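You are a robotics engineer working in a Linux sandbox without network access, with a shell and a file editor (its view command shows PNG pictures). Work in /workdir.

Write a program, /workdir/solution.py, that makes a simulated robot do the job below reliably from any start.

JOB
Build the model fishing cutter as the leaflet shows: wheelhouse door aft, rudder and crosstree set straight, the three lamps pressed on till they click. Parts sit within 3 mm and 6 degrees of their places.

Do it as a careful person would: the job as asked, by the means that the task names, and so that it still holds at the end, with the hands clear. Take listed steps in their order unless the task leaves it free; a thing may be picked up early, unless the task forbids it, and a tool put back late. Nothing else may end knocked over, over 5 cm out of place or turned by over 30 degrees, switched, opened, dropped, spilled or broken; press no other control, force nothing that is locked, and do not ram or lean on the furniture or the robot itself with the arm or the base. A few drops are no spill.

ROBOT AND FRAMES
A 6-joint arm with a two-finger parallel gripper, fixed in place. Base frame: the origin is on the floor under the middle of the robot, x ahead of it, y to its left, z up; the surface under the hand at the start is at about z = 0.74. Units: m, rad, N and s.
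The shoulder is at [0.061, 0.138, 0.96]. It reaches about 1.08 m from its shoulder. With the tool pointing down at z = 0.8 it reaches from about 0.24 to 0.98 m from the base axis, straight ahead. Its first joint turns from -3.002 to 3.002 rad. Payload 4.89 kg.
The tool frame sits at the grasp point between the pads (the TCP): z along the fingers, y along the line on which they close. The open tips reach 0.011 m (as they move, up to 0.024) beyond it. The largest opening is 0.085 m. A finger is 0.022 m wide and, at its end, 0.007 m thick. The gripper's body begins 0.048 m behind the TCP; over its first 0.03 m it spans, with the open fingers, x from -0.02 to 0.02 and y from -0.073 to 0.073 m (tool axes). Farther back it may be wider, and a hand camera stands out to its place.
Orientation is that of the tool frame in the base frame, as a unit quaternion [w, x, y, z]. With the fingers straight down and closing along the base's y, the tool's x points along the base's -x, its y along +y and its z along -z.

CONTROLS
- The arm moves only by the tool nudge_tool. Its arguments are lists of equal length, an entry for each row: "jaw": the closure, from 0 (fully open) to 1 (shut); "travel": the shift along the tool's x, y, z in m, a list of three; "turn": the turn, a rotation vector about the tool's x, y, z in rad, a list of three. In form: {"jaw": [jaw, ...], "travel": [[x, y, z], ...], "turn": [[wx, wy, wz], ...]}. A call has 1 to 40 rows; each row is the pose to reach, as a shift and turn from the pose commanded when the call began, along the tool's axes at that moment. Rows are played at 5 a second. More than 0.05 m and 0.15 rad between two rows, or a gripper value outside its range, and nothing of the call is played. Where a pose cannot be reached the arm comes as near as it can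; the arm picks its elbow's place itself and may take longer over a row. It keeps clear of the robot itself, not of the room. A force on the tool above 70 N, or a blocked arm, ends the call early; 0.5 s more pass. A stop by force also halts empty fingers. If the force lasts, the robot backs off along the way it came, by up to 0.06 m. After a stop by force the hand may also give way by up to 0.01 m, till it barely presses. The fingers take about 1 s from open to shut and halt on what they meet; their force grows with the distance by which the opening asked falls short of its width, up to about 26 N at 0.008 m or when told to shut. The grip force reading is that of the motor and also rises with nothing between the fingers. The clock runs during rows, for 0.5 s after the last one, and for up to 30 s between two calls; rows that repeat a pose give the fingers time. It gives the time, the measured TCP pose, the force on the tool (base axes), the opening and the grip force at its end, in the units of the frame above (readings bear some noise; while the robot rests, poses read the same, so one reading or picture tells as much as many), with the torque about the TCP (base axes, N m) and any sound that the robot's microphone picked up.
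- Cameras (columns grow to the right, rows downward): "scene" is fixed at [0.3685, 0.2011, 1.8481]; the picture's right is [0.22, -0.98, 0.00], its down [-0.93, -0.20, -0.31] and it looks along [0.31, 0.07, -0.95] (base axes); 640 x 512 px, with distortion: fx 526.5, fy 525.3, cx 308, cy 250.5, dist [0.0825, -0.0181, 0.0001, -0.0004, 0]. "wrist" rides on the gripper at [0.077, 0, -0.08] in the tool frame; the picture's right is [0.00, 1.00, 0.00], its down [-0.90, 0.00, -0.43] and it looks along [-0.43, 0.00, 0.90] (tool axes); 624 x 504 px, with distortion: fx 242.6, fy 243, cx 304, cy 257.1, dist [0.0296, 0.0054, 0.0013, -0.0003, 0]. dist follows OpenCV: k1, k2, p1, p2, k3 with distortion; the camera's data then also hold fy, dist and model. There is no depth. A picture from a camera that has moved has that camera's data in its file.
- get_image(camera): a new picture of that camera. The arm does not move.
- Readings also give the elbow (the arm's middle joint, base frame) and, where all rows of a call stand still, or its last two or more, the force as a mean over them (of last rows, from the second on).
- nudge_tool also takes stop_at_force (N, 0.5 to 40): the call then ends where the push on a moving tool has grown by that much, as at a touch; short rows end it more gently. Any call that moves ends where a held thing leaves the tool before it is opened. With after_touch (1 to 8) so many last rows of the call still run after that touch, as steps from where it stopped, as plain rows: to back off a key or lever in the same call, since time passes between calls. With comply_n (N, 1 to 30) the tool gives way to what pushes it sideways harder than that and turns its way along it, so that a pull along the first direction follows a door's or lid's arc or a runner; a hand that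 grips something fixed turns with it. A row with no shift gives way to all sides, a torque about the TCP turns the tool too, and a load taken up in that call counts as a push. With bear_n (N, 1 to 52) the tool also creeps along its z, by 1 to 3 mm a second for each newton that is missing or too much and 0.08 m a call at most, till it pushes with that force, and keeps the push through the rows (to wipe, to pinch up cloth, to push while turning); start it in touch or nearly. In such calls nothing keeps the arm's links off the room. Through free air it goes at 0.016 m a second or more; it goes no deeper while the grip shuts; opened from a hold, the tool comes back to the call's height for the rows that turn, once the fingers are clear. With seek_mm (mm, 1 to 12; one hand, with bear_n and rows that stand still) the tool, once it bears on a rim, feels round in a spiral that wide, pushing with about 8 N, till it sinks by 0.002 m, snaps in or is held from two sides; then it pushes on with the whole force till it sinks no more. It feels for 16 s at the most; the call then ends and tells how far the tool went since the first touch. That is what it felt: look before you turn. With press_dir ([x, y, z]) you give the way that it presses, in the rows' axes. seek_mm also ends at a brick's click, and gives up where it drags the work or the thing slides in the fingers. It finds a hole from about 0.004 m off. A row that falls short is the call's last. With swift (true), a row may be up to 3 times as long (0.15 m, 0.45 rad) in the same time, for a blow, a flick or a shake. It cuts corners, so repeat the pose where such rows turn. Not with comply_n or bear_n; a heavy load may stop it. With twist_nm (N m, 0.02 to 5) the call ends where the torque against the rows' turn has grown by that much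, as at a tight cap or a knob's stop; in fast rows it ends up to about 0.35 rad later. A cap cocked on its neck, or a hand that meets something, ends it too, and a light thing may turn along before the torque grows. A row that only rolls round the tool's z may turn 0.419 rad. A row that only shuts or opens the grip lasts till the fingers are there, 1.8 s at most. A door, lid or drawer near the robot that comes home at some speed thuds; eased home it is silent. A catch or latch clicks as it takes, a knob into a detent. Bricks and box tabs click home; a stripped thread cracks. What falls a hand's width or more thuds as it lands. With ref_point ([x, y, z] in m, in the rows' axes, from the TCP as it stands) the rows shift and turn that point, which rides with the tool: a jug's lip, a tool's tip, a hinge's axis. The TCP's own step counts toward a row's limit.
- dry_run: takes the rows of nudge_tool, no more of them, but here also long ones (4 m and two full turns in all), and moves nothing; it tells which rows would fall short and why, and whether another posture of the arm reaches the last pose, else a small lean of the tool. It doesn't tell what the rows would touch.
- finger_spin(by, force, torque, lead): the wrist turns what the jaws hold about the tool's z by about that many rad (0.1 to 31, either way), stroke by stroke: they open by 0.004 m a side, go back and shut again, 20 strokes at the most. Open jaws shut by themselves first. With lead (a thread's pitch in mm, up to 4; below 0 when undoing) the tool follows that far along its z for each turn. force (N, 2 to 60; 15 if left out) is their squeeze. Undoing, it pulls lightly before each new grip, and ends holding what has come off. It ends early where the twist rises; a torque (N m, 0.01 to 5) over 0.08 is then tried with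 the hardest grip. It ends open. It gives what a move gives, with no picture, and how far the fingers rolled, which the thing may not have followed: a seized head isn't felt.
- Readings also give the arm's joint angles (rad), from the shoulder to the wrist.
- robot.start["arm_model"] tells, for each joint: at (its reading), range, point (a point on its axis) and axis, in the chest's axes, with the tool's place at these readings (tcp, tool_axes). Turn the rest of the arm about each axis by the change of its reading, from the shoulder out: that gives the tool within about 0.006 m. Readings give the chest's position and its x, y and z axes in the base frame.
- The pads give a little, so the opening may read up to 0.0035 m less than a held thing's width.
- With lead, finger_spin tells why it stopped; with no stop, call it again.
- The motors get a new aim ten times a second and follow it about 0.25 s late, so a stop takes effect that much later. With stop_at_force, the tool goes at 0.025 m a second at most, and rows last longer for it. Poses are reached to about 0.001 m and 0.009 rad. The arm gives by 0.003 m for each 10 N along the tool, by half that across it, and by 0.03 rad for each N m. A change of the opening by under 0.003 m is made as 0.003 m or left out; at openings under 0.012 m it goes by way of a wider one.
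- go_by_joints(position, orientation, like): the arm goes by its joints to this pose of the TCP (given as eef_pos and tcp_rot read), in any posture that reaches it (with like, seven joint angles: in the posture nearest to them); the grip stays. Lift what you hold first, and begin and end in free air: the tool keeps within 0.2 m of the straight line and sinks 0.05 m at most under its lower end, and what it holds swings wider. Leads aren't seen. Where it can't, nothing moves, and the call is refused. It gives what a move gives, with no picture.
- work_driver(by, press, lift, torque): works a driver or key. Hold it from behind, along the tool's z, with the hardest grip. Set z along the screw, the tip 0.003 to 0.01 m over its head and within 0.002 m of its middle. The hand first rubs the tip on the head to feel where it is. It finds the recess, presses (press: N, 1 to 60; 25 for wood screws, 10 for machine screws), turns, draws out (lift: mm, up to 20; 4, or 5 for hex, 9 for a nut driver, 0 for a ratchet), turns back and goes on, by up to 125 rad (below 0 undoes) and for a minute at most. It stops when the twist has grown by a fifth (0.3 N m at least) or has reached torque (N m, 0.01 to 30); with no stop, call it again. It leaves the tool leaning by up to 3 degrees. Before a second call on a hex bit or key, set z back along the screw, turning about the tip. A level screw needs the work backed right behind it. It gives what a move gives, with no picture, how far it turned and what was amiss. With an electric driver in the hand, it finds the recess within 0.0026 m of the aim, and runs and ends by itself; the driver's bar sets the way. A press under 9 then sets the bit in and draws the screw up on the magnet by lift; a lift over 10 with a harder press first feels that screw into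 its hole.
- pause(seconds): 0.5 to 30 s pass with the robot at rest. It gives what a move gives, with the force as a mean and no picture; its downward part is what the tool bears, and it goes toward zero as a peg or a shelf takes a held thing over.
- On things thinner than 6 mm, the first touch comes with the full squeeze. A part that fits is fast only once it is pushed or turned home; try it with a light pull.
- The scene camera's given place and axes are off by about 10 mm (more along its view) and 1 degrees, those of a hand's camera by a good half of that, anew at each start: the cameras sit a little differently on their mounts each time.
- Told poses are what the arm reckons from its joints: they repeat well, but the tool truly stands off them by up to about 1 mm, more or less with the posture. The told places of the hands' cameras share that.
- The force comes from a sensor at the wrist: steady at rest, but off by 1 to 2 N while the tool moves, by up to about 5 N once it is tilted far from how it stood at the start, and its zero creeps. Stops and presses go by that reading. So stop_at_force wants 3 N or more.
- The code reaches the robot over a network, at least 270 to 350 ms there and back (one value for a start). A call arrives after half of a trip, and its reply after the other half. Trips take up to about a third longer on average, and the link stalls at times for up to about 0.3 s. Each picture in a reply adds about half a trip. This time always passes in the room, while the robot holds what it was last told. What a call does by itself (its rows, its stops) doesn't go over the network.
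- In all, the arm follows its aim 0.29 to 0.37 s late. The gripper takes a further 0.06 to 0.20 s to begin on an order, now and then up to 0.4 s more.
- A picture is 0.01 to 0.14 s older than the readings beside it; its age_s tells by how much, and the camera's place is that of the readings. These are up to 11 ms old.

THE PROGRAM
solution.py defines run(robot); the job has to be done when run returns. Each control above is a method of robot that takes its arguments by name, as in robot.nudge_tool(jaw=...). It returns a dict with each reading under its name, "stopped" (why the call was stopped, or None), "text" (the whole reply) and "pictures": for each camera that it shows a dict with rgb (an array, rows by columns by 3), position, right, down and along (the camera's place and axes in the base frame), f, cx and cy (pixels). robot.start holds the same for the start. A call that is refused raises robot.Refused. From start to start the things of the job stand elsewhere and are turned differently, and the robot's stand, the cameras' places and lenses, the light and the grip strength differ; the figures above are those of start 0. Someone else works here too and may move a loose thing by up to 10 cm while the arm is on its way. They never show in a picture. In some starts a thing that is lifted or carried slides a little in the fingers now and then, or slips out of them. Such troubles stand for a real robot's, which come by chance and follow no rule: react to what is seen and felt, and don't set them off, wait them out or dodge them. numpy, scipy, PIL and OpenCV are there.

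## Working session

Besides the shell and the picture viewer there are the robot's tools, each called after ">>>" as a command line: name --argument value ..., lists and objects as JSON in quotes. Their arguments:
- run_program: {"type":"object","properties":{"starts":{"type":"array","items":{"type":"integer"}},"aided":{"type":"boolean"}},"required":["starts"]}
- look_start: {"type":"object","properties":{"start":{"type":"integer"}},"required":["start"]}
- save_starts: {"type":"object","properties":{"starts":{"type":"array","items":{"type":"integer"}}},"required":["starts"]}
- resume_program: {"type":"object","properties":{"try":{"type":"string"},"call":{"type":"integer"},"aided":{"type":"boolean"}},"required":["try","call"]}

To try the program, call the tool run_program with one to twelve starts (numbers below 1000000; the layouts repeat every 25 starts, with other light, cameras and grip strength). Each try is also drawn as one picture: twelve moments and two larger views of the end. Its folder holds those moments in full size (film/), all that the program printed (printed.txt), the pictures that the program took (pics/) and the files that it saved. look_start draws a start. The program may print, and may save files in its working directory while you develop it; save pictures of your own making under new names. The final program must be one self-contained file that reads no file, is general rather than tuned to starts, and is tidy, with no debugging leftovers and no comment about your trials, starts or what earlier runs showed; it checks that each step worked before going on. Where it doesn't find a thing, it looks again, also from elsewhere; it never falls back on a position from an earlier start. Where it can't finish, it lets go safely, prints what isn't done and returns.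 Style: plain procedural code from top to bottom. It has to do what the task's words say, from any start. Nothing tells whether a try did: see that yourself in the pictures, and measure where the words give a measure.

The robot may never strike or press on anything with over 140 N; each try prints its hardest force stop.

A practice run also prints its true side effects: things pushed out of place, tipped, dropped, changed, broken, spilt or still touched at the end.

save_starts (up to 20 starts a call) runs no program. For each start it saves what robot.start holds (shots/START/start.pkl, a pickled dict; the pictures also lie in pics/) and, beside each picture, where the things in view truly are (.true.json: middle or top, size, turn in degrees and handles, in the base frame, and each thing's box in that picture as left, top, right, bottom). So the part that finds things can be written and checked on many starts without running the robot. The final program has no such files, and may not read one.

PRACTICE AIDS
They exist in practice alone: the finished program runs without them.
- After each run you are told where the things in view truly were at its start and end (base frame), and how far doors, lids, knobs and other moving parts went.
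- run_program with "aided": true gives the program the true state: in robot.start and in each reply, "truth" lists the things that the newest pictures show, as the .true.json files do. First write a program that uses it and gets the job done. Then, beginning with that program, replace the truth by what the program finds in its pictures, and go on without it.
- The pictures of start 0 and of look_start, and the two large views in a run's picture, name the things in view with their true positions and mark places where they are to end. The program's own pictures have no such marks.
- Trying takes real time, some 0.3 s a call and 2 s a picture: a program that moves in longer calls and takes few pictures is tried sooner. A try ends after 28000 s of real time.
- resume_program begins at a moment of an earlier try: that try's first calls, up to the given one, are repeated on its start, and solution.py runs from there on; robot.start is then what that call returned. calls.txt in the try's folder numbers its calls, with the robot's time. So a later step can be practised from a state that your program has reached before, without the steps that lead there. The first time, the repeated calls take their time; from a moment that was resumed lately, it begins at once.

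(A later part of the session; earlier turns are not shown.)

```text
truly, at the end (base frame, m): cutter hull middle [0.396, -0.691, 0.821], turned -139.0 degrees; engine casing middle [0.243, -0.977, 0.76], turned 132.0 degrees; wheelhouse middle [0.055, -0.708, 0.76], turned -54.0 degrees; wheelhouse roof middle [0.106, -0.916, 0.744], turned 146.0 degrees; funnel middle [0.215, -0.689, 0.764], turned -147.0 degrees; fish hatch middle [0.127, -0.785, 0.755], turned 29.0 degrees; lifebuoy middle [0.306, -0.553, 0.745], turned 131.0 degrees; fish box middle [0.459, -0.799, 0.751], turned 64.0 degrees; fish box middle [0.038, -1.001, 0.751], turned 33.0 degrees; capstan middle [0.371, -0.908, 0.752], turned 31.0 degrees; main mast middle [0.668, -0.541, 0.822], turned -128.0 degrees; crosstree middle [-0.033, -0.825, 0.744], turned -123.0 degrees; mizzen mast middle [0.644, -0.479, 0.82], turned -128.0 degrees; danish flag middle [0.591, -0.457, 0.782], turned -128.0 degrees; rudder middle [0.547, -0.42, 0.792], turned -128.0 degrees; red side lamp middle [0.515, -0.778, 0.747], turned -7.0 degrees
[-96. -16.]
  go [ 556. -282. 1030.] height 1024 gap 30.0 wanted 20
   play 26 {} [-0.1 -0.4  0. ] [-0.2 -0.3  0.8] 85.3 
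   picture 0
  go [ 379. -473. 1030.] height 1030 gap 30.0 wanted 20
   play 9 {} [ 0.7 -1.  -0.5] [0.8 0.  0.6] 85.3 
   picture 1
  go [ 135. -565. 1030.] height 1029 gap 30.0 wanted 20
   play 9 {} [-0.7  1.   0.8] [ 0.2 -0.3  0.6] 85.3 
   picture 2
  go [ 147. -825. 1030.] height 1030 gap 30.0 wanted 20
   play 26 {} [ 1.2  0.3 -0.6] [0.9 1.1 0.8] 85.3 
   picture 3
  go [ 403. -756. 1030.] height 1029 gap 30.0 wanted 20
   play 9 {} [ 0.2 -1.4  1.3] [-0.3  0.2  0.7] 85.3 
   picture 4
  go [ 632. -601. 1030.] height 1030 gap 30.0 wanted 20
   play 9 {} [ 0.5 -0.6  1. ] [-0.3  0.   1.4] 85.3 
   picture 5
  go [ 793. -390. 1030.] height 1030 gap 30.0 wanted 20
   play 9 {} [-0.2 -0.1 -0.8] [ 0.4 -1.   1.2] 85.3 
   picture 6
  go [ 396. -691.  994.] height 994 gap 30.0 wanted 20
   play 28 {} [ 0.6 -1.2 -2. ] [1.5 0.  0.6] 85.3 
True
   picture 7
  go [ 332. -722.  978.] height 978 gap 30.0 wanted 20
   play 19 {} [0.1 0.2 0.8] [ 1.8 -0.1  0.8] 85.3 
True
   picture 8
  go [ 366. -628.  979.] height 979 gap 30.0 wanted 20
   play 32 {} [-0.2 -0.5 -0.2] [-0.3  0.   0. ] 85.3 
True
   picture 9
  go [ 459. -660.  978.] height 978 gap 30.0 wanted 20
   play 35 {} [0.3 0.5 0.5] [-1.7  0.1 -0.2] 85.3 
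True
   picture 10

start 7: the program ran to its end; ended at 58 s after 22 calls; force stops 0; side effects: none; picture: runs/009_start7/film.png
truly, at the start (base frame, m): cutter hull middle [0.446, -0.641, 0.821], turned -138.0 degrees; engine casing middle [0.314, -0.904, 0.76], turned 64.0 degrees; wheelhouse middle [0.228, -0.835, 0.76], turned -48.0 degrees; wheelhouse roof middle [0.145, -0.757, 0.744], turned -28.0 degrees; funnel middle [0.259, -0.553, 0.764], turned 94.0 degrees; fish hatch middle [-0.017, -0.896, 0.755], turned -149.0 degrees; lifebuoy middle [0.506, -0.767, 0.745], turned 125.0 degrees; fish box middle [0.054, -0.804, 0.751], turned -44.0 degrees; fish box middle [0.133, -0.864, 0.751], turned 16.0 degrees; capstan middle [0.393, -0.389, 0.752], turned -111.0 degrees; main mast middle [0.76, -0.509, 0.822], turned -136.0 degrees; crosstree middle [0.198, -0.944, 0.744], turned 101.0 degrees; mizzen mast middle [0.744, -0.445, 0.82], turned -136.0 degrees; danish flag middle [0.694, -0.416, 0.782], turned -136.0 degrees; rudder middle [0.656, -0.374, 0.792], turned -136.0 degrees; red side lamp middle [0.287, -0.464, 0.747], turned 27.0 degrees
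truly, at the end (base frame, m): cutter hull middle [0.446, -0.641, 0.821], turned -138.0 degrees; engine casing middle [0.314, -0.904, 0.76], turned 64.0 degrees; wheelhouse middle [0.228, -0.835, 0.76], turned -48.0 degrees; wheelhouse roof middle [0.145, -0.757, 0.744], turned -28.0 degrees; funnel middle [0.259, -0.553, 0.764], turned 94.0 degrees; fish hatch middle [-0.017, -0.896, 0.755], turned -149.0 degrees; lifebuoy middle [0.506, -0.767, 0.745], turned 125.0 degrees; fish box middle [0.054, -0.804, 0.751], turned -44.0 degrees; fish box middle [0.133, -0.864, 0.751], turned 16.0 degrees; capstan middle [0.393, -0.389, 0.752], turned -111.0 degrees; crosstree middle [0.198, -0.944, 0.744], turned 101.0 degrees; mizzen mast middle [0.744, -0.445, 0.82], turned -136.0 degrees; rudder middle [0.656, -0.374, 0.792], turned -136.0 degrees; red side lamp middle [0.287, -0.464, 0.747], turned 27.0 degrees; green side lamp middle [0.497, -0.382, 0.747], turned 84.0 degrees; masthead lamp middle [0.231, -0.707, 0.747], turned -13.0 degrees
[-96. -12.]
  go [ 571. -252. 1030.] height 1030 gap 30.0 wanted 20
   play 17 {} [-0.2  0.1  0.2] [ 0.1 -0.4 -0.1] 85.1 
   picture 0
  go [ 395. -461. 1030.] height 1030 gap 30.0 wanted 20
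   play 9 {} [-1.2  0.3 -0.4] [0.6 0.2 0.2] 85.1 
   picture 1
  go [ 142. -564. 1030.] height 1030 gap 30.0 wanted 20
   play 9 {} [ 0.6 -0.5 -0.5] [0.4 0.  0.5] 85.1 
   picture 2
  go [ 155. -824. 1030.] height 1029 gap 30.0 wanted 20
   play 26 {} [-1.2  0.1  0.8] [ 0.2 -0.3  0.4] 85.1 
   picture 3
  go [ 423. -747. 1030.] height 1030 gap 30.0 wanted 20
   play 9 {} [ 0.3 -0.3 -0.4] [-0.2 -0.6  0.6] 85.1 
   picture 4
  go [ 658. -576. 1030.] height 1029 gap 30.0 wanted 20
   play 9 {} [-0.5  0.4  0.2] [-0.2 -0.7  0.3] 85.1 
   picture 5
  go [ 815. -346. 1030.] height 1030 gap 30.0 wanted 20
   play 9 {} [-0.5  0.1  0.2] [-0.3 -0.5 -0.2] 85.1 
   picture 6
  go [ 446. -641.  994.] height 994 gap 30.0 wanted 20
   play 28 {} [ 0.6 -1.4 -1.6] [0.6 0.2 0.3] 85.1 
True
   picture 7
  go [ 385. -678.  978.] height 978 gap 30.0 wanted 20
   play 19 {} [0.4 0.7 0. ] [-0.7  0.4 -0.9] 85.1 
True
   picture 8
  go [ 410. -581.  979.] height 978 gap 30.0 wanted 20
   play 32 {} [ 0.3 -0.4  0.3] [ 1.1 -1.1 -0.4] 85.1 
True
   picture 9
  go [ 506. -604.  978.] height 978 gap 30.0 wanted 20
   play 36 {} [-0.8  0.3 -0.7] [1.3 0.  0.2] 85.1 
True
   picture 10

start 8: the program ran to its end; ended at 58 s after 22 calls; force stops 0; side effects: none; picture: runs/009_start8/film.png
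truly, at the start (base frame, m): cutter hull middle [0.457, -0.638, 0.821], turned 43.0 degrees; engine casing middle [0.292, -0.88, 0.76], turned -146.0 degrees; wheelhouse middle [-0.014, -0.876, 0.76], turned 158.0 degrees; wheelhouse roof middle [0.22, -0.622, 0.744], turned 150.0 degrees; funnel middle [0.685, -0.552, 0.764], turned 18.0 degrees; fish hatch middle [0.19, -0.841, 0.755], turned 90.0 degrees; lifebuoy middle [0.445, -0.309, 0.745], turned -120.0 degrees; fish box middle [0.135, -0.785, 0.751], turned 133.0 degrees; fish box middle [0.449, -0.829, 0.751], turned -103.0 degrees; capstan middle [0.488, -0.365, 0.752], turned -53.0 degrees; main mast middle [0.739, -0.472, 0.822], turned -158.0 degrees; crosstree middle [0.169, -0.731, 0.744], turned -143.0 degrees; mizzen mast middle [0.749, -0.406, 0.82], turned -158.0 degrees; danish flag middle [0.714, -0.36, 0.782], turned -158.0 degrees; rudder middle [0.694, -0.306, 0.792], turned -158.0 degrees; red side lamp middle [0.212, -0.54, 0.747], turned 160.0 degrees
truly, at the end (base frame, m): cutter hull middle [0.457, -0.638, 0.821], turned 43.0 degrees; engine casing middle [0.292, -0.88, 0.76], turned -146.0 degrees; wheelhouse middle [-0.014, -0.876, 0.76], turned 158.0 degrees; wheelhouse roof middle [0.22, -0.622, 0.744], turned 150.0 degrees; funnel middle [0.685, -0.552, 0.764], turned 18.0 degrees; fish hatch middle [0.19, -0.841, 0.755], turned 90.0 degrees; lifebuoy middle [0.445, -0.309, 0.745], turned -120.0 degrees; fish box middle [0.135, -0.785, 0.751], turned 133.0 degrees; fish box middle [0.449, -0.829, 0.751], turned -103.0 degrees; capstan middle [0.488, -0.365, 0.752], turned -53.0 degrees; main mast middle [0.739, -0.472, 0.822], turned -158.0 degrees; crosstree middle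 [0.169, -0.731, 0.744], turned -143.0 degrees; mizzen mast middle [0.749, -0.406, 0.82], turned -158.0 degrees; danish flag middle [0.714, -0.36, 0.782], turned -158.0 degrees; rudder middle [0.694, -0.306, 0.792], turned -158.0 degrees; red side lamp middle [0.212, -0.54, 0.747], turned 160.0 degrees
[-94.  -2.]
  go [ 603. -173. 1030.] height 1030 gap 30.0 wanted 20
   play 17 {} [-0.2 -0.2 -0.4] [-0.5 -0.5 -0.1] 85.2 
   picture 0
  go [ 441. -424. 1030.] height 1029 gap 30.0 wanted 20
   play 10 {} [ 1.  -0.5  0.5] [ 0.9 -0.4  0.6] 85.2 
   picture 1
  go [ 175. -558. 1030.] height 1030 gap 30.0 wanted 20
   play 10 {} [ 0.4 -0.3  2.5] [ 0.8  0.2 -0.7] 85.2 
   picture 2
  go [ 201. -818. 1030.] height 1030 gap 30.0 wanted 20
   play 26 {} [-1.5 -0.5  0.2] [ 0.2  0.9 -0.3] 85.2 
   picture 3
  go [ 487. -712. 1030.] height 1030 gap 30.0 wanted 20
   play 10 {} [ 0.7  0.4 -0.3] [-0.5 -0.2 -0.6] 85.2 
   picture 4
  go [ 723. -499. 1030.] height 1029 gap 30.0 wanted 20
   play 10 {} [-1.   0.5 -0.7] [-0.1 -0.1 -0.3] 85.2 
   picture 5
  go [ 859. -226. 1030.] height 1030 gap 30.0 wanted 20
   play 10 {} [-0.6  0.4  0.3] [ 0.4 -0.7  0.4] 85.2 
   picture 6
  go [ 457. -638.  994.] height 994 gap 30.0 wanted 20
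   play 32 {} [-0.8  1.1 -1. ] [ 1.3  0.4 -0.2] 85.2 
True
   picture 7
  go [ 397. -676.  978.] height 978 gap 30.0 wanted 20
   play 20 {} [ 0.1 -0.4  0.6] [1.5 0.3 1.2] 85.2 
True
   picture 8
  go [ 420. -578.  979.] height 979 gap 30.0 wanted 20
   play 32 {} [-0.1 -0.3  0.1] [ 0.5 -3.  -0.1] 85.2 
True
   picture 9
  go [ 517. -600.  978.] height 978 gap 30.0 wanted 20
   play 36 {} [ 0.1  0.6 -0.2] [-0.2  0.7 -1.8] 85.2 
True
   picture 10

start 9: the program ran to its end; ended at 58 s after 22 calls; force stops 0; side effects: none; picture: runs/009_start9/film.png
truly, at the start (base frame, m): cutter hull middle [0.456, -0.619, 0.821], turned -135.0 degrees; engine casing middle [0.142, -0.818, 0.76], turned -153.0 degrees; wheelhouse middle [0.395, -0.854, 0.76], turned -71.0 degrees; wheelhouse roof middle [0.299, -0.894, 0.744], turned 132.0 degrees; funnel middle [0.331, -0.584, 0.764], turned -110.0 degrees; fish hatch middle [0.19, -0.905, 0.755], turned -47.0 degrees; lifebuoy middle [0.164, -0.608, 0.745], turned 146.0 degrees; fish box middle [0.103, -0.697, 0.751], turned 65.0 degrees; fish box middle [0.221, -0.741, 0.751], turned 75.0 degrees; capstan middle [0.511, -0.718, 0.752], turned -87.0 degrees; main mast middle [0.767, -0.406, 0.822], turned -146.0 degrees; crosstree middle [0.291, -0.789, 0.744], turned -155.0 degrees; mizzen mast middle [0.763, -0.34, 0.82], turned -146.0 degrees; danish flag middle [0.719, -0.302, 0.782], turned -146.0 degrees; rudder middle [0.689, -0.254, 0.792], turned -146.0 degrees; red side lamp middle [0.284, -0.563, 0.747], turned -160.0 degrees
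truly, at the end (base frame, m): cutter hull middle [0.456, -0.619, 0.821], turned -135.0 degrees; engine casing middle [0.142, -0.818, 0.76], turned -153.0 degrees; wheelhouse middle [0.395, -0.854, 0.76], turned -71.0 degrees; wheelhouse roof middle [0.299, -0.894, 0.744], turned 132.0 degrees; funnel middle [0.331, -0.584, 0.764], turned -110.0 degrees; fish hatch middle [0.19, -0.905, 0.755], turned -47.0 degrees; lifebuoy middle [0.164, -0.608, 0.745], turned 146.0 degrees; fish box middle [0.103, -0.697, 0.751], turned 65.0 degrees; fish box middle [0.221, -0.741, 0.751], turned 75.0 degrees; capstan middle [0.511, -0.718, 0.752], turned -87.0 degrees; crosstree middle [0.291, -0.789, 0.744], turned -155.0 degrees; danish flag middle [0.719, -0.302, 0.782], turned -146.0 degrees; rudder middle [0.689, -0.254, 0.792], turned -146.0 degrees; red side lamp middle [0.284, -0.563, 0.747], turned -160.0 degrees; green side lamp middle [0.676, -0.539, 0.747], turned -95.0 degrees; masthead lamp middle [0.573, -0.356, 0.747], turned 55.0 degrees
[-96.   0.]
  go [ 607. -160. 1030.] height 1030 gap 30.0 wanted 20
   play 7 {} [ 0.2  0.3 -0.6] [-0.9 -0.4  0.3] 85.1 
   picture 0
  go [ 441. -424. 1030.] height 1029 gap 30.0 wanted 20
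   play 10 {} [ 0.5 -0.6  0.4] [ 0.1  1.3 -0.3] 85.1 
   picture 1
  go [ 162. -561. 1030.] height 1030 gap 30.0 wanted 20
   play 10 {} [-1.   1.  -0.1] [-0.1  0.2  0.1] 85.1 
   picture 2
  go [ 181. -821. 1030.] height 1030 gap 30.0 wanted 20
   play 26 {} [-0.5 -0.4  0. ] [-0.1  0.   0.1] 85.1 
   picture 3
  go [ 481. -715. 1030.] height 1030 gap 30.0 wanted 20
   play 10 {} [ 0.7 -0.9  0.2] [-0.7 -0.4 -0.7] 85.1 
   picture 4
  go [ 727. -493. 1030.] height 1030 gap 30.0 wanted 20
   play 10 {} [-0.1  0.5  0.2] [-1.6  0.4 -0.3] 85.1 
   picture 5
  go [ 864. -206. 1030.] height 1030 gap 30.0 wanted 20
   play 10 {} [-0.1  0.3 -0.3] [-0.6  0.   0.3] 85.1 
   picture 6
  go [ 456. -619.  994.] height 994 gap 30.0 wanted 20
   play 34 {} [ 2.5 -2.7 -1.9] [-0.6  0.  -0.2] 85.1 
True
   picture 7
  go [ 396. -657.  978.] height 978 gap 30.0 wanted 20
   play 19 {} [0.6 0.4 0.4] [0.8 0.1 0.5] 85.1 
True
   picture 8
  go [ 418. -560.  979.] height 978 gap 30.0 wanted 20
   play 33 {} [-1.5 -0.   0.2] [ 0.4  0.4 -0.8] 85.1 
True
   picture 9
  go [ 515. -581.  978.] height 978 gap 30.0 wanted 20
   play 37 {} [ 0.3 -0.4 -0.3] [-2.   1.7 -0.4] 85.1 
True
   picture 10

start 10: the program ran to its end; ended at 55 s after 22 calls; force stops 0; side effects: none; picture: runs/009_start10/film.png
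truly, at the start (base frame, m): cutter hull middle [0.409, -0.69, 0.821], turned -137.0 degrees; engine casing middle [0.245, -0.987, 0.76], turned -15.0 degrees; wheelhouse middle [0.409, -0.869, 0.76], turned -143.0 degrees; wheelhouse roof middle [0.141, -0.918, 0.744], turned -82.0 degrees; funnel middle [0.277, -0.611, 0.764], turned -120.0 degrees; fish hatch middle [0.168, -0.605, 0.755], turned 162.0 degrees; lifebuoy middle [0.175, -0.797, 0.745], turned 62.0 degrees; fish box middle [0.341, -0.478, 0.751], turned -149.0 degrees; fish box middle [0.066, -0.839, 0.751], turned -46.0 degrees; capstan middle [0.359, -0.366, 0.752], turned -118.0 degrees; main mast middle [0.787, -0.527, 0.822], turned -150.0 degrees; crosstree middle [0.084, -0.753, 0.744], turned -130.0 degrees; mizzen mast middle [0.788, -0.461, 0.82], turned -150.0 degrees; danish flag middle [0.747, -0.42, 0.782], turned -150.0 degrees; rudder middle [0.72, -0.369, 0.792], turned -150.0 degrees; red side lamp middle [0.553, -0.434, 0.747], turned -147.0 degrees
truly, at the end (base frame, m): cutter hull middle [0.409, -0.69, 0.821], turned -137.0 degrees; engine casing middle [0.245, -0.987, 0.76], turned -15.0 degrees; wheelhouse middle [0.409, -0.869, 0.76], turned -143.0 degrees; wheelhouse roof middle [0.141, -0.918, 0.744], turned -82.0 degrees; funnel middle [0.277, -0.611, 0.764], turned -120.0 degrees; fish hatch middle [0.168, -0.605, 0.755], turned 162.0 degrees; lifebuoy middle [0.175, -0.797, 0.745], turned 62.0 degrees; fish box middle [0.341, -0.478, 0.751], turned -149.0 degrees; fish box middle [0.066, -0.839, 0.751], turned -46.0 degrees; capstan middle [0.359, -0.366, 0.752], turned -118.0 degrees; crosstree middle [0.084, -0.753, 0.744], turned -130.0 degrees; mizzen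 mast middle [0.788, -0.461, 0.82], turned -150.0 degrees; rudder middle [0.72, -0.369, 0.792], turned -150.0 degrees; red side lamp middle [0.553, -0.434, 0.747], turned -147.0 degrees; green side lamp middle [0.732, -0.625, 0.747], turned -126.0 degrees; masthead lamp middle [0.239, -0.583, 0.747], turned 22.0 degrees
[-96. -24.]
  go [ 520. -337. 1030.] height 1030 gap 30.0 wanted 20
   play 11 {} [-0.  -0.6  0. ] [-0.5 -0.4  0.1] 85.0 
   picture 0
  go [ 345. -494. 1030.] height 1030 gap 30.0 wanted 20
   play 8 {} [-0.2  0.1 -1.2] [0.1 0.2 0.1] 85.0 
   picture 1
  go [ 122. -567. 1030.] height 1029 gap 30.0 wanted 20
   play 8 {} [0.2 0.4 0. ] [-0.1  0.1  0. ] 85.0 
   picture 2
  go [ 129. -827. 1030.] height 1030 gap 30.0 wanted 20
   play 26 {} [0.1 0.1 0.2] [-0.4  0.1  0.2] 85.0 
   picture 3
  go [ 362. -773. 1030.] height 1030 gap 30.0 wanted 20
   play 8 {} [ 0.3 -0.4 -0.2] [-0.9  0.4  0.3] 85.0 
   picture 4
  go [ 578. -648. 1030.] height 1030 gap 30.0 wanted 20
   play 8 {} [-0.  -0.4  0.9] [-0.4 -0.2  0.3] 85.0 
   picture 5
  go [ 742. -474. 1030.] height 1030 gap 30.0 wanted 20
   play 8 {} [-0.4  0.2 -0.6] [-0.4  0.1  0.2] 85.0 
   picture 6
  go [ 409. -690.  994.] height 994 gap 30.0 wanted 20
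   play 26 {} [-0.4  0.3  1.3] [0.3 0.  0. ] 85.0 
True
   picture 7
  go [ 346. -722.  978.] height 978 gap 30.0 wanted 20
   play 19 {} [ 0.1 -0.3  0.4] [-0.3  0.2  0.1] 85.0 
True
   picture 8
  go [ 378. -627.  979.] height 979 gap 30.0 wanted 20
   play 32 {} [-0.5  0.   0.1] [ 0.4 -0.1  0.1] 85.0 
True
   picture 9
  go [ 472. -658.  978.] height 978 gap 30.0 wanted 20
   play 36 {} [ 0.6  0.3 -0.3] [-0.1 -0.4 -0.1] 85.0 
True
   picture 10

start 11: the program ran to its end; ended at 59 s after 22 calls; force stops 0; side effects: none; picture: runs/009_start11/film.png
truly, at the start (base frame, m): cutter hull middle [0.713, -0.132, 0.821], turned -90.0 degrees; engine casing middle [0.713, -0.476, 0.76], turned 34.0 degrees; wheelhouse middle [0.54, -0.253, 0.76], turned -28.0 degrees; wheelhouse roof middle [0.859, -0.339, 0.744], turned 68.0 degrees; funnel middle [0.48, -0.404, 0.764], turned -137.0 degrees; fish hatch middle [0.582, -0.351, 0.755], turned -123.0 degrees; lifebuoy middle [0.824, -0.074, 0.745], turned 170.0 degrees; fish box middle [0.568, -0.461, 0.751], turned 114.0 degrees; fish box middle [0.891, -0.129, 0.751], turned 158.0 degrees; capstan middle [0.558, 0.012, 0.752], turned -140.0 degrees; main mast middle [0.657, 0.21, 0.822], turned -73.0 degrees; crosstree middle [0.547, -0.592, 0.744], turned 161.0 degrees; mizzen mast middle [0.592, 0.226, 0.82], turned -73.0 degrees; danish flag middle [0.543, 0.195, 0.782], turned -73.0 degrees; rudder middle [0.488, 0.18, 0.792], turned -73.0 degrees; red side lamp middle [0.461, -0.293, 0.747], turned 27.0 degrees
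truly, at the end (base frame, m): cutter hull middle [0.713, -0.132, 0.821], turned -90.0 degrees; engine casing middle [0.713, -0.476, 0.76], turned 34.0 degrees; wheelhouse middle [0.54, -0.253, 0.76], turned -28.0 degrees; wheelhouse roof middle [0.859, -0.339, 0.744], turned 68.0 degrees; funnel middle [0.48, -0.404, 0.764], turned -137.0 degrees; fish hatch middle [0.582, -0.351, 0.755], turned -123.0 degrees; lifebuoy middle [0.824, -0.074, 0.745], turned 170.0 degrees; fish box middle [0.568, -0.461, 0.751], turned 114.0 degrees; fish box middle [0.891, -0.129, 0.751], turned 158.0 degrees; capstan middle [0.558, 0.012, 0.752], turned -140.0 degrees; main mast middle [0.657, 0.21, 0.822], turned -73.0 degrees; crosstree middle [0.547, -0.592, 0.744], turned 161.0 degrees; mizzen mast middle [0.592, 0.226, 0.82], turned -73.0 degrees; danish flag middle [0.543, 0.195, 0.782], turned -73.0 degrees; rudder middle [0.488, 0.18, 0.792], turned -73.0 degrees; red side lamp middle [0.461, -0.293, 0.747], turned 27.0 degrees
[-60.  44.]
  go [ 571.  253. 1030.] height 1030 gap 30.0 wanted 20
   play 5 {} [-0.  -0.2 -0.3] [-0.4 -1.1  0.5] 85.2 
   picture 0
  go [ 624.  -79. 1030.] height 1030 gap 30.0 wanted 20
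   play 11 {} [-0.9 -0.3 -1.1] [ 0.6 -0.4  0.5] 85.2 
   picture 1
  go [ 481. -384. 1030.] height 1029 gap 30.0 wanted 20
   play 11 {} [-0.1  0.5 -0.1] [ 1.6 -0.3 -0.3] 85.2 
   picture 2
  go [ 653. -581. 1030.] height 1030 gap 30.0 wanted 20
   play 26 {} [0.3 0.5 1.5] [0.4 0.  0.1] 85.2 
   picture 3
  go [ 838. -290. 1030.] height 1030 gap 30.0 wanted 20
   play 11 {} [ 0.7 -0.8 -0.6] [ 0.6 -1.6 -0.1] 85.2 
   picture 4
  go [ 887.   65. 1030.] height 1029 gap 30.0 wanted 20
   play 11 {} [-1.9  0.1  1.1] [ 0.  -0.9  0.2] 85.2 
   picture 5
  go [ 790.  395. 1030.] height 1030 gap 30.0 wanted 20
   play 11 {} [-0.2 -0.4  1.2] [-0.2 -0.7  0.2] 85.2 
   picture 6
  go [ 713. -132.  994.] height 994 gap 30.0 wanted 20
   play 32 {} [ 2.  -0.6  1.1] [-0.2 -0.1  0.2] 85.2 
True
   picture 7
  go [ 699. -201.  978.] height 978 gap 30.0 wanted 20
   play 20 {} [ 0.7 -0.  -0. ] [ 0.5 -1.3 -0.3] 85.2 
True
   picture 8
  go [ 644. -118.  979.] height 978 gap 30.0 wanted 20
   play 34 {} [-0.3 -0.1  0.4] [-0.4  0.3 -0.4] 85.2 
True
   picture 9
  go [727. -63. 978.] height 978 gap 30.0 wanted 20
   play 40 {} [-0.3  0.5  0.5] [-0.2 -0.4  0.3] 85.2 
True
   picture 10
```

```bash
cd /workdir/runs; ls -lt --time-style=full-iso */survey.pkl | cut -c25-
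```

```text
 12314489 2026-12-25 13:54:12.277127040 +0000 009_start6/survey.pkl
 12314476 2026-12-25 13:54:11.333127000 +0000 009_start2/survey.pkl
 12314493 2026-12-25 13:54:06.425126793 +0000 009_start3/survey.pkl
 12314477 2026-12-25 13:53:56.749126385 +0000 009_start5/survey.pkl
 12314488 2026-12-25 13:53:36.853125546 +0000 009_start4/survey.pkl
 12314482 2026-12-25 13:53:32.241125351 +0000 009_start10/survey.pkl
 12314479 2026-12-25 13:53:30.797125290 +0000 009_start7/survey.pkl
 12314485 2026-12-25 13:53:16.757124698 +0000 009_start1/survey.pkl
 12314479 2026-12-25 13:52:41.889123228 +0000 009_start8/survey.pkl
 12314472 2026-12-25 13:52:38.573123088 +0000 009_start11/survey.pkl
 12314480 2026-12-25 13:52:38.125123069 +0000 009_start9/survey.pkl
 12314475 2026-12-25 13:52:36.961123020 +0000 009_start0/survey.pkl
```

```bash
cd /workdir; ls -la . dev runs; wc -l dev/*.py; cat dev/p0_head.py
```

```text
.:
total 68
drwxr-xr-x  8 agent agent  4096 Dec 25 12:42 .
drwxr-xr-x 22 root  root   4096 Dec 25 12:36 ..
drwxr-xr-x  2 agent agent  4096 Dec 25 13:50 dev
drwxr-xr-x  2 agent agent  4096 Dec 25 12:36 pics
drwxr-xr-x 21 agent agent  4096 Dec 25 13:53 runs
drwxr-xr-x 14 agent agent  4096 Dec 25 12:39 shots
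-rw-r--r--  1 agent agent 36652 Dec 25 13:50 solution.py
drwxr-xr-x  3 agent agent  4096 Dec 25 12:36 start0
drwxr-xr-x  2 agent agent  4096 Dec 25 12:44 v

dev:
total 132
drwxr-xr-x 2 agent agent 4096 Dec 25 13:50 .
drwxr-xr-x 8 agent agent 4096 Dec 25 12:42 ..
-rw-r--r-- 1 agent agent 2468 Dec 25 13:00 ba.py
-rw-r--r-- 1 agent agent 2279 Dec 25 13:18 dv.py
-rw-r--r-- 1 agent agent 5977 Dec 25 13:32 e1.py
-rw-r--r-- 1 agent agent 2179 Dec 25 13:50 e2.py
-rw-r--r-- 1 agent agent 3034 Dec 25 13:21 f_hull.py
-rw-r--r-- 1 agent agent 2764 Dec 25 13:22 f_parts.py
-rw-r--r-- 1 agent agent 2266 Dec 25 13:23 f_rack.py
-rw-r--r-- 1 agent agent 3114 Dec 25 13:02 geo.py
-rw-r--r-- 1 agent agent 1895 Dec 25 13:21 hull.pkl
-rw-r--r-- 1 agent agent 4892 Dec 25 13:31 p0_head.py
-rw-r--r-- 1 agent agent 6345 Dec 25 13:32 p1_models.py
-rw-r--r-- 1 agent agent 7874 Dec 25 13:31 p2_see.py
-rw-r--r-- 1 agent agent 9240 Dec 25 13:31 p3_arm.py
-rw-r--r-- 1 agent agent 4743 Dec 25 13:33 p4_plan.py
-rw-r--r-- 1 agent agent 1379 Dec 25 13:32 p9_dev.py
-rw-r--r-- 1 agent agent 3829 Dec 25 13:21 pfit.py
-rw-r--r-- 1 agent agent  443 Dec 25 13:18 t1.py
-rw-r--r-- 1 agent agent 1113 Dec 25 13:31 t2.py
-rw-r--r-- 1 agent agent 1138 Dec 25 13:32 t3.py
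-rw-r--r-- 1 agent agent  739 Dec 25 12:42 x1.py
-rw-r--r-- 1 agent agent 2672 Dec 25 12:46 x2.py
-rw-r--r-- 1 agent agent 2046 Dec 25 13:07 x3.py
-rw-r--r-- 1 agent agent  841 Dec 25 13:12 x4.py
-rw-r--r-- 1 agent agent 3343 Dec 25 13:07 xlib.py

runs:
total 84
drwxr-xr-x 21 agent agent 4096 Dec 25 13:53 .
drwxr-xr-x  8 agent agent 4096 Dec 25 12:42 ..
drwxr-xr-x  3 agent agent 4096 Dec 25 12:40 002_start1
drwxr-xr-x  4 agent agent 4096 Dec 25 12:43 003_start0
drwxr-xr-x  4 agent agent 4096 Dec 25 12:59 004_start11
drwxr-xr-x  4 agent agent 4096 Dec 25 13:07 005_start11
drwxr-xr-x  4 agent agent 4096 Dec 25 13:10 006_start11
drwxr-xr-x  4 agent agent 4096 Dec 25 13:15 007_start11
drwxr-xr-x  4 agent agent 4096 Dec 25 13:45 008_start11
drwxr-xr-x  4 agent agent 4096 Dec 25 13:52 009_start0
drwxr-xr-x  4 agent agent 4096 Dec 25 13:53 009_start1
drwxr-xr-x  4 agent agent 4096 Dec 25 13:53 009_start10
drwxr-xr-x  4 agent agent 4096 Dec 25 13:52 009_start11
drwxr-xr-x  4 agent agent 4096 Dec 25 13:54 009_start2
drwxr-xr-x  4 agent agent 4096 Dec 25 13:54 009_start3
drwxr-xr-x  4 agent agent 4096 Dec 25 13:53 009_start4
drwxr-xr-x  4 agent agent 4096 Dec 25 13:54 009_start5
drwxr-xr-x  4 agent agent 4096 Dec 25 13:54 009_start6
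drwxr-xr-x  4 agent agent 4096 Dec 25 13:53 009_start7
drwxr-xr-x  4 agent agent 4096 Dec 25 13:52 009_start8
drwxr-xr-x  4 agent agent 4096 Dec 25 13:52 009_start9
   48 dev/ba.py
   35 dev/dv.py
   83 dev/e1.py
   39 dev/e2.py
   38 dev/f_hull.py
   29 dev/f_parts.py
   25 dev/f_rack.py
   51 dev/geo.py
  140 dev/p0_head.py
   95 dev/p1_models.py
  160 dev/p2_see.py
  196 dev/p3_arm.py
   85 dev/p4_plan.py
   20 dev/p9_dev.py
   62 dev/pfit.py
    7 dev/t1.py
   14 dev/t2.py
    9 dev/t3.py
   19 dev/x1.py
   46 dev/x2.py
   32 dev/x3.py
   18 dev/x4.py
   76 dev/xlib.py
 1327 total
"""Builds the model fishing cutter. Lengths are in mm, angles in rad, poses are 4 x 4 matrices."""
import functools
import itertools

import cv2
import numpy as np
from scipy.interpolate import CubicSpline
from scipy.spatial import ConvexHull
from scipy.spatial.transform import Rotation

# ---------------------------------------------------------------- poses


def pose(shift=(0, 0, 0), turn=(0, 0, 0)):
    T = np.eye(4)
    T[:3, :3] = cv2.Rodrigues(np.array(turn, float))[0]
    T[:3, 3] = shift
    return T


def inverse(T):
    return np.linalg.inv(T)


def carry(T, points):
    return np.asarray(points, float) @ T[:3, :3].T + T[:3, 3]


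def turn_of(T):
    return Rotation.from_matrix(T[:3, :3]).as_rotvec()


def heading(T):
    return np.arctan2(T[1, 0], T[0, 0])


def wrap(angle):
    return (angle + np.pi) % (2 * np.pi) - np.pi


def length(v):
    return np.linalg.norm(v, axis=-1)


def unit(v):
    return v / (length(v)[..., None] + 1e-12)


def shifted(T, by):
    return pose(by) @ T


# ---------------------------------------------------------------- shapes made of convex solids

FACES = 14
VAGUE = (np.nan, np.nan, np.nan)


def edge(a, b, radius=0.0):
    """Samples along a line: point, direction, and the radius of the tube whose outline they mark."""
    a, b = np.array(a, float), np.array(b, float)
    n = int(np.clip(length(b - a) / 1.5, 1, 24))
    points = a + (b - a) * (np.arange(n)[:, None] + 0.5) / n
    return np.c_[points, np.tile(unit(b - a), (n, 1)), np.full(n, radius)]


def circle(x, y, z, r, radius=0.0):
    a = np.linspace(0, 2 * np.pi, int(np.clip(5 * r, 16, 40)), endpoint=False)
    return np.c_[x + r * np.cos(a), y + r * np.sin(a), z + 0 * a, -np.sin(a), np.cos(a), 0 * a, radius + 0 * a]


def solid(corners, colour, edges=None):
    corners = np.array(corners, float)
    hull = ConvexHull(corners)
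    planes = hull.equations[np.unique(hull.equations.round(3), axis=0, return_index=True)[1]]
    if colour is VAGUE:
        edges = []
    if edges is None:
        on = np.abs(corners @ planes[:, :3].T + planes[:, 3]) < 1e-3
        pairs = itertools.combinations(range(len(corners)), 2)
        edges = [edge(corners[i], corners[j]) for i, j in pairs if np.sum(on[i] & on[j]) > 1]
    planes = np.vstack([planes, np.tile([0, 0, 0, -1e3], (FACES - len(planes), 1))])
    return dict(corners=corners, planes=planes, colour=colour, edges=np.vstack([np.zeros((0, 7))] + edges),
                triangles=corners[hull.simplices])


def block(x0, x1, y0, y1, z0, z1, colour):
    return solid(list(itertools.product((x0, x1), (y0, y1), (z0, z1))), colour)


def slab(x, half_x, half_y, z0, z1, colour):
    return block(x - half_x, x + half_x, -half_y, half_y, z0, z1, colour)


def plate(outline, half_y, colour):
    return solid([(x, y, z) for x, z in outline for y in (-half_y, half_y)], colour)


def rod(x, y, r, z0, z1, colour):
    a = np.arange(12) * np.pi / 6
    corners = [(x + r * np.cos(t), y + r * np.sin(t), z) for t in a for z in (z0, z1)]
    edges = [circle(x, y, z1, r)]
    if z1 - z0 > 1:
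        edges += [circle(x, y, z0, r), edge((x, y, z0), (x, y, z1), r), edge((x, y, z0), (x, y, z1), -r)]
    return solid(corners, colour, edges)


def bore(x, y, r, z, colour=(30, 25, 20)):
    return rod(x, y, r, z - 0.1, z + 0.05, colour)


def tray(x, half_x, half_y, wall, z0, z1, colour):
    return [block(x - half_x, x - half_x + wall, -half_y, half_y, z0, z1, colour),
            block(x + half_x - wall, x + half_x, -half_y, half_y, z0, z1, colour),
            block(x - half_x, x + half_x, -half_y, wall - half_y, z0, z1, colour),
            block(x - half_x, x + half_x, half_y - wall, half_y, z0, z1, colour)]


def shape(solids):
    low = np.array([s["corners"].min(0) for s in solids])
    high = np.array([s["corners"].max(0) for s in solids])
    return dict(solids=solids, planes=np.array([s["planes"] for s in solids]),
                corners=np.vstack([s["corners"] for s in solids]), edges=np.vstack([s["edges"] for s in solids]),
                colours=np.array([s["colour"] for s in solids], float),
                middles=(low + high) / 2, radii=length(high - low) / 2,
                middle=(low.min(0) + high.max(0)) / 2, radius=length(high.max(0) - low.min(0)) / 2)


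def skin(body):
    """Points all over a shape's surface."""
    if "skin" not in body:
        spacing, points = np.clip(body["radius"] / 30, 3, 12), [body["corners"]]
        for a, b, c in np.vstack([s["triangles"] for s in body["solids"]]):
            n = int(max(length(a - b), length(b - c), length(c - a)) / spacing) + 1
            i, j = np.triu_indices(n + 1)
            points.append((np.outer(i, a) + np.outer(j - i, b) + np.outer(n - j, c)) / n)
        points = np.vstack(points)
        body["skin"] = points[np.unique((points / spacing).round(), axis=0, return_index=True)[1]]
    return body["skin"]
```

```bash
cd /workdir; cat dev/p1_models.py
```

```text
# ---------------------------------------------------------------- the kit: x forward, y to port, z up from a part's foot

CLOTH = (108, 138, 112)
WHITE, WOOD, TEAK, DECK = (235, 238, 230), (225, 180, 115), (215, 155, 65), (202, 167, 115)
BRASS, RED, ORANGE, GLASS = (180, 148, 35), (210, 62, 45), (212, 144, 50), (175, 205, 220)
BLACK, DARK, GREY, SKY = (10, 10, 10), (35, 32, 25), (105, 108, 100), (150, 200, 215)
RAIL = [(-182.7, 0, 91.2), (-176, 21.6, 90.5), (-155, 41.3, 89.6), (-110, 57.3, 88.3), (-50, 62.9, 87), (10, 63.2, 87),
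        (70, 59.1, 88.8), (120, 47.3, 92.2), (165, 26.4, 96.4), (194, 1.0, 100.9)]


def hull_body():
    mirrored = [(x, -y, z) for x, y, z in RAIL[:0:-1]] + RAIL
    spline = CubicSpline(np.arange(len(mirrored)), mirrored)
    t = np.linspace(0, len(mirrored) - 1, 55)
    outer = spline(t)
    inner = outer + 3.5 * unit(np.cross(spline(t, 1), (0, 0, 1)))
    solids = []
    for i in range(len(t) - 1):
        top, along = np.array([outer[i], outer[i + 1], inner[i], inner[i + 1]]), unit(spline(t[i], 1))
        marks = [edge(p - along, p + along) for p in (outer[i], inner[i])]
        solids.append(solid(np.vstack([top, top * (0.98, 0.98, 0) + (0, 0, 81)]), WHITE, marks))
    side = outer[len(t) // 2:]
    for a, b in zip(side[:-3:3], side[3::3]):
        rim = np.array([(p[0] * 0.98, s * p[1] * 0.98, 82) for p in (a, b) for s in (1, -1)])
        solids.append(solid(np.vstack([rim, rim - (0, 0, 1)]), DECK, []))
        solids.append(solid(np.vstack([rim - (0, 0, 0.5), rim * (0.95, 0.8, 0.4)]), VAGUE))
    for k in range(-5, 6):
        aft, fore = [(-172, 180), (-172, 172), (-168, 160), (-160, 145), (-148, 125), (-128, 100)][abs(k)]
        solids.append(block(aft, fore, 8.87 * k - 1.15, 8.87 * k + 1.15, 81.9, 82.03, (110, 90, 64)))
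    return solids + [slab(0, 132, 52, 0, 10, VAGUE), slab(0, 80, 36, 10, 40, VAGUE), block(-188, 172, -4, 4, 16, 70, VAGUE),
                     block(186, 200, -4, 4, 60, 108, VAGUE), block(-186, -177, -4, 4, 60, 94, VAGUE)]


def lamp(colour):
    return shape([rod(0, 0, 7, 0, 10.7, BRASS), rod(0, 0, 7.3, 10.7, 22, colour), rod(0, 0, 5.5, 22, 23.3, colour),
                  bore(0, 0, 3.2, 0, (75, 35, 5))])


def lifebuoy():
    solids = []
    for i in range(12):
        ends = [pose(turn=(0, 0, (i + k) * np.pi / 6)) for k in (-0.5, 0.5)]
        section = [(11.5 + 5 * np.cos(a), 0, 5 + 5 * np.sin(a)) for a in np.arange(8) * np.pi / 4]
        a, b = (carry(T, (11.7, 0, 5)) for T in ends)
        marks = [edge(a, b, 5), edge(a, b, -5), edge(*(carry(ends[0], (r, 0, 9.7)) for r in (9.5, 13.5)))]
        solids.append(solid(np.vstack([carry(T, section) for T in ends]), WHITE if i % 3 == 0 else RED, marks))
    return shape(solids)


def dowel_holes(x, z, colour):
    return [bore(x, y, 3.5, z, colour) for y in (-16, 16)]


def leaflet():
    sheet = [(0, 0), (3, 0), (-156, 258), (-159, 256)]
    return shape([plate(sheet, 210, WHITE), solid([(x, y, z) for x, z in ((-6, 0), (-160, 250), (-186, 0)) for y in (-208, 208)], VAGUE)])


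SHAPES = {
    "hull": shape(hull_body() + tray(5.5, 24.1, 27.1, 4.3, 82, 93.8, WHITE) + tray(55.5, 14, 24, 3, 82, 88.7, (195, 145, 80)) + [
        slab(5.5, 19.8, 22.8, 82, 82.5, (55, 50, 45)),
        rod(95.5, 0, 10.6, 82, 103.8, WHITE), bore(95.5, 0, 6, 103.8, GREY),
        slab(-154.5, 8.1, 8.1, 82, 103.8, WHITE), slab(-154.5, 4.25, 4.25, 103.7, 103.85, GREY),
        rod(139.5, 0, 4, 82, 96.5, WOOD), rod(-193.3, 0, 6.6, 48.5, 76, BRASS), bore(-193.3, 0, 3.2, 76),
        rod(-101.5, 16, 3, 82, 161.5, WOOD), rod(-101.5, -16, 3, 82, 161.5, WOOD)]),
    "rack": shape([block(-69.6, 34.6, -194.7, 24, 0, 12, (190, 151, 99)), rod(0, 0, 10.5, 12, 33.6, (165, 118, 55)),
                   block(-8, 8, -65, -49, 12, 33.6, (165, 118, 55)), rod(0, -112.7, 5.5, 12, 26, (165, 118, 55)),
                   rod(0, -169.7, 6.5, 12, 71, (125, 80, 25))]),
    "leaflet": leaflet(),
    "casing": shape([slab(0, 50, 28, 0, 20, WHITE), rod(32, 0, 4, 20, 38.6, WOOD)] + dowel_holes(-20, 20, GREY)),
    "wheelhouse": shape([slab(0, 23.8, 24.7, 0, 40.2, (152, 100, 48)), block(-24.2, -23, -9.2, 9.2, 2.5, 37, WHITE)]
                        + [block(x - 6.2, x + 6.2, -25.1, 25.1, 21.3, 35.8, GLASS) for x in (0, 15)]
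                        + [block(23, 24.2, y - 6.2, y + 6.2, 21.3, 35.8, GLASS) for y in (-15.5, 0, 15.5)]
                        + dowel_holes(0, 40.2, (54, 27, 5))),
    "roof": shape([slab(0, 28, 29, 0, 8.5, (140, 150, 156))] + dowel_holes(0, 8.5, BLACK) + dowel_holes(0, 0, BLACK)),
    "funnel": shape([rod(0, 0, 9.85, 0, 28.4, DARK), rod(0, 0, 9.85, 28.4, 38.8, (260, 220, 37)),
                     rod(0, 0, 9.85, 38.8, 48, (52, 55, 54)), bore(0, 0, 4.35, 48, BLACK)]),
    "hatch": shape([slab(0, 19.3, 22.3, 0, 7.5, VAGUE), slab(0, 25, 28, 7.5, 15.5, (72, 128, 88)), rod(0, 0, 5.5, 15.5, 29.6, WOOD)]),
    "box": shape([slab(0, 10.5, 20.5, 0, 4.3, VAGUE), slab(0, 14, 24, 4.3, 16, ORANGE), slab(0, 7, 18, 16, 17, VAGUE)]
                 + tray(0, 14, 24, 3.1, 16, 23, ORANGE)),
    "capstan": shape([rod(0, 0, 12, 0, 4, (70, 80, 82)), rod(0, 0, 9.5, 4, 15.5, (55, 65, 68)),
                      rod(0, 0, 12, 15.5, 25, (98, 108, 112)), bore(0, 0, 4.3, 25, BLACK)]),
    "crosstree": shape([slab(0, 7.1, 34, 0, 8.7, WHITE), bore(0, 0, 3.8, 8.7, GREY), bore(0, 0, 3.8, 0, GREY)]),
    "lifebuoy": lifebuoy(),
    "red lamp": lamp((220, 67, 50)), "green lamp": lamp((45, 185, 88)), "yellow lamp": lamp((225, 215, 60)),
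    "main mast": shape([rod(0, 0, 5.75, 0, 105, TEAK), rod(0, 0, 3.4, 105, 139.2, (290, 295, 285))]),
    "mizzen mast": shape([slab(0, 4, 4, 0, 22, TEAK), rod(0, 0, 5.8, 22, 119.3, TEAK), rod(0, 0, 2.9, 119.3, 135.5, TEAK),
                          plate([(-5, 48.2), (-66.6, 54.3), (-5, 114.2)], 0.8, (222, 110, 55)),
                          plate([(-5, 44.8), (-69.4, 50.6), (-69.4, 54.6), (-5, 48.8)], 2, WOOD)]),
    "flag": shape([rod(0, 0, 7, 0, 30.7, (205, 160, 100)), block(-42.5, -6.5, -1, 1, 4, 31, RED),
                   block(-42.7, -6.5, -1.2, 1.2, 15, 20.1, WHITE), block(-22.2, -17.6, -1.25, 1.25, 3.7, 31.3, WHITE)]),
    "rudder": shape([block(-26.3, 4.5, -5.8, 5.8, 0, 19.3, SKY), rod(0, 0, 2.8, -22, 0, VAGUE),
                     plate([(-9.6, 0), (-26.3, 0), (-45.8, -26), (-45.8, -54.3), (-9.6, -54.3)], 3, (115, 35, 15))]),
}
```

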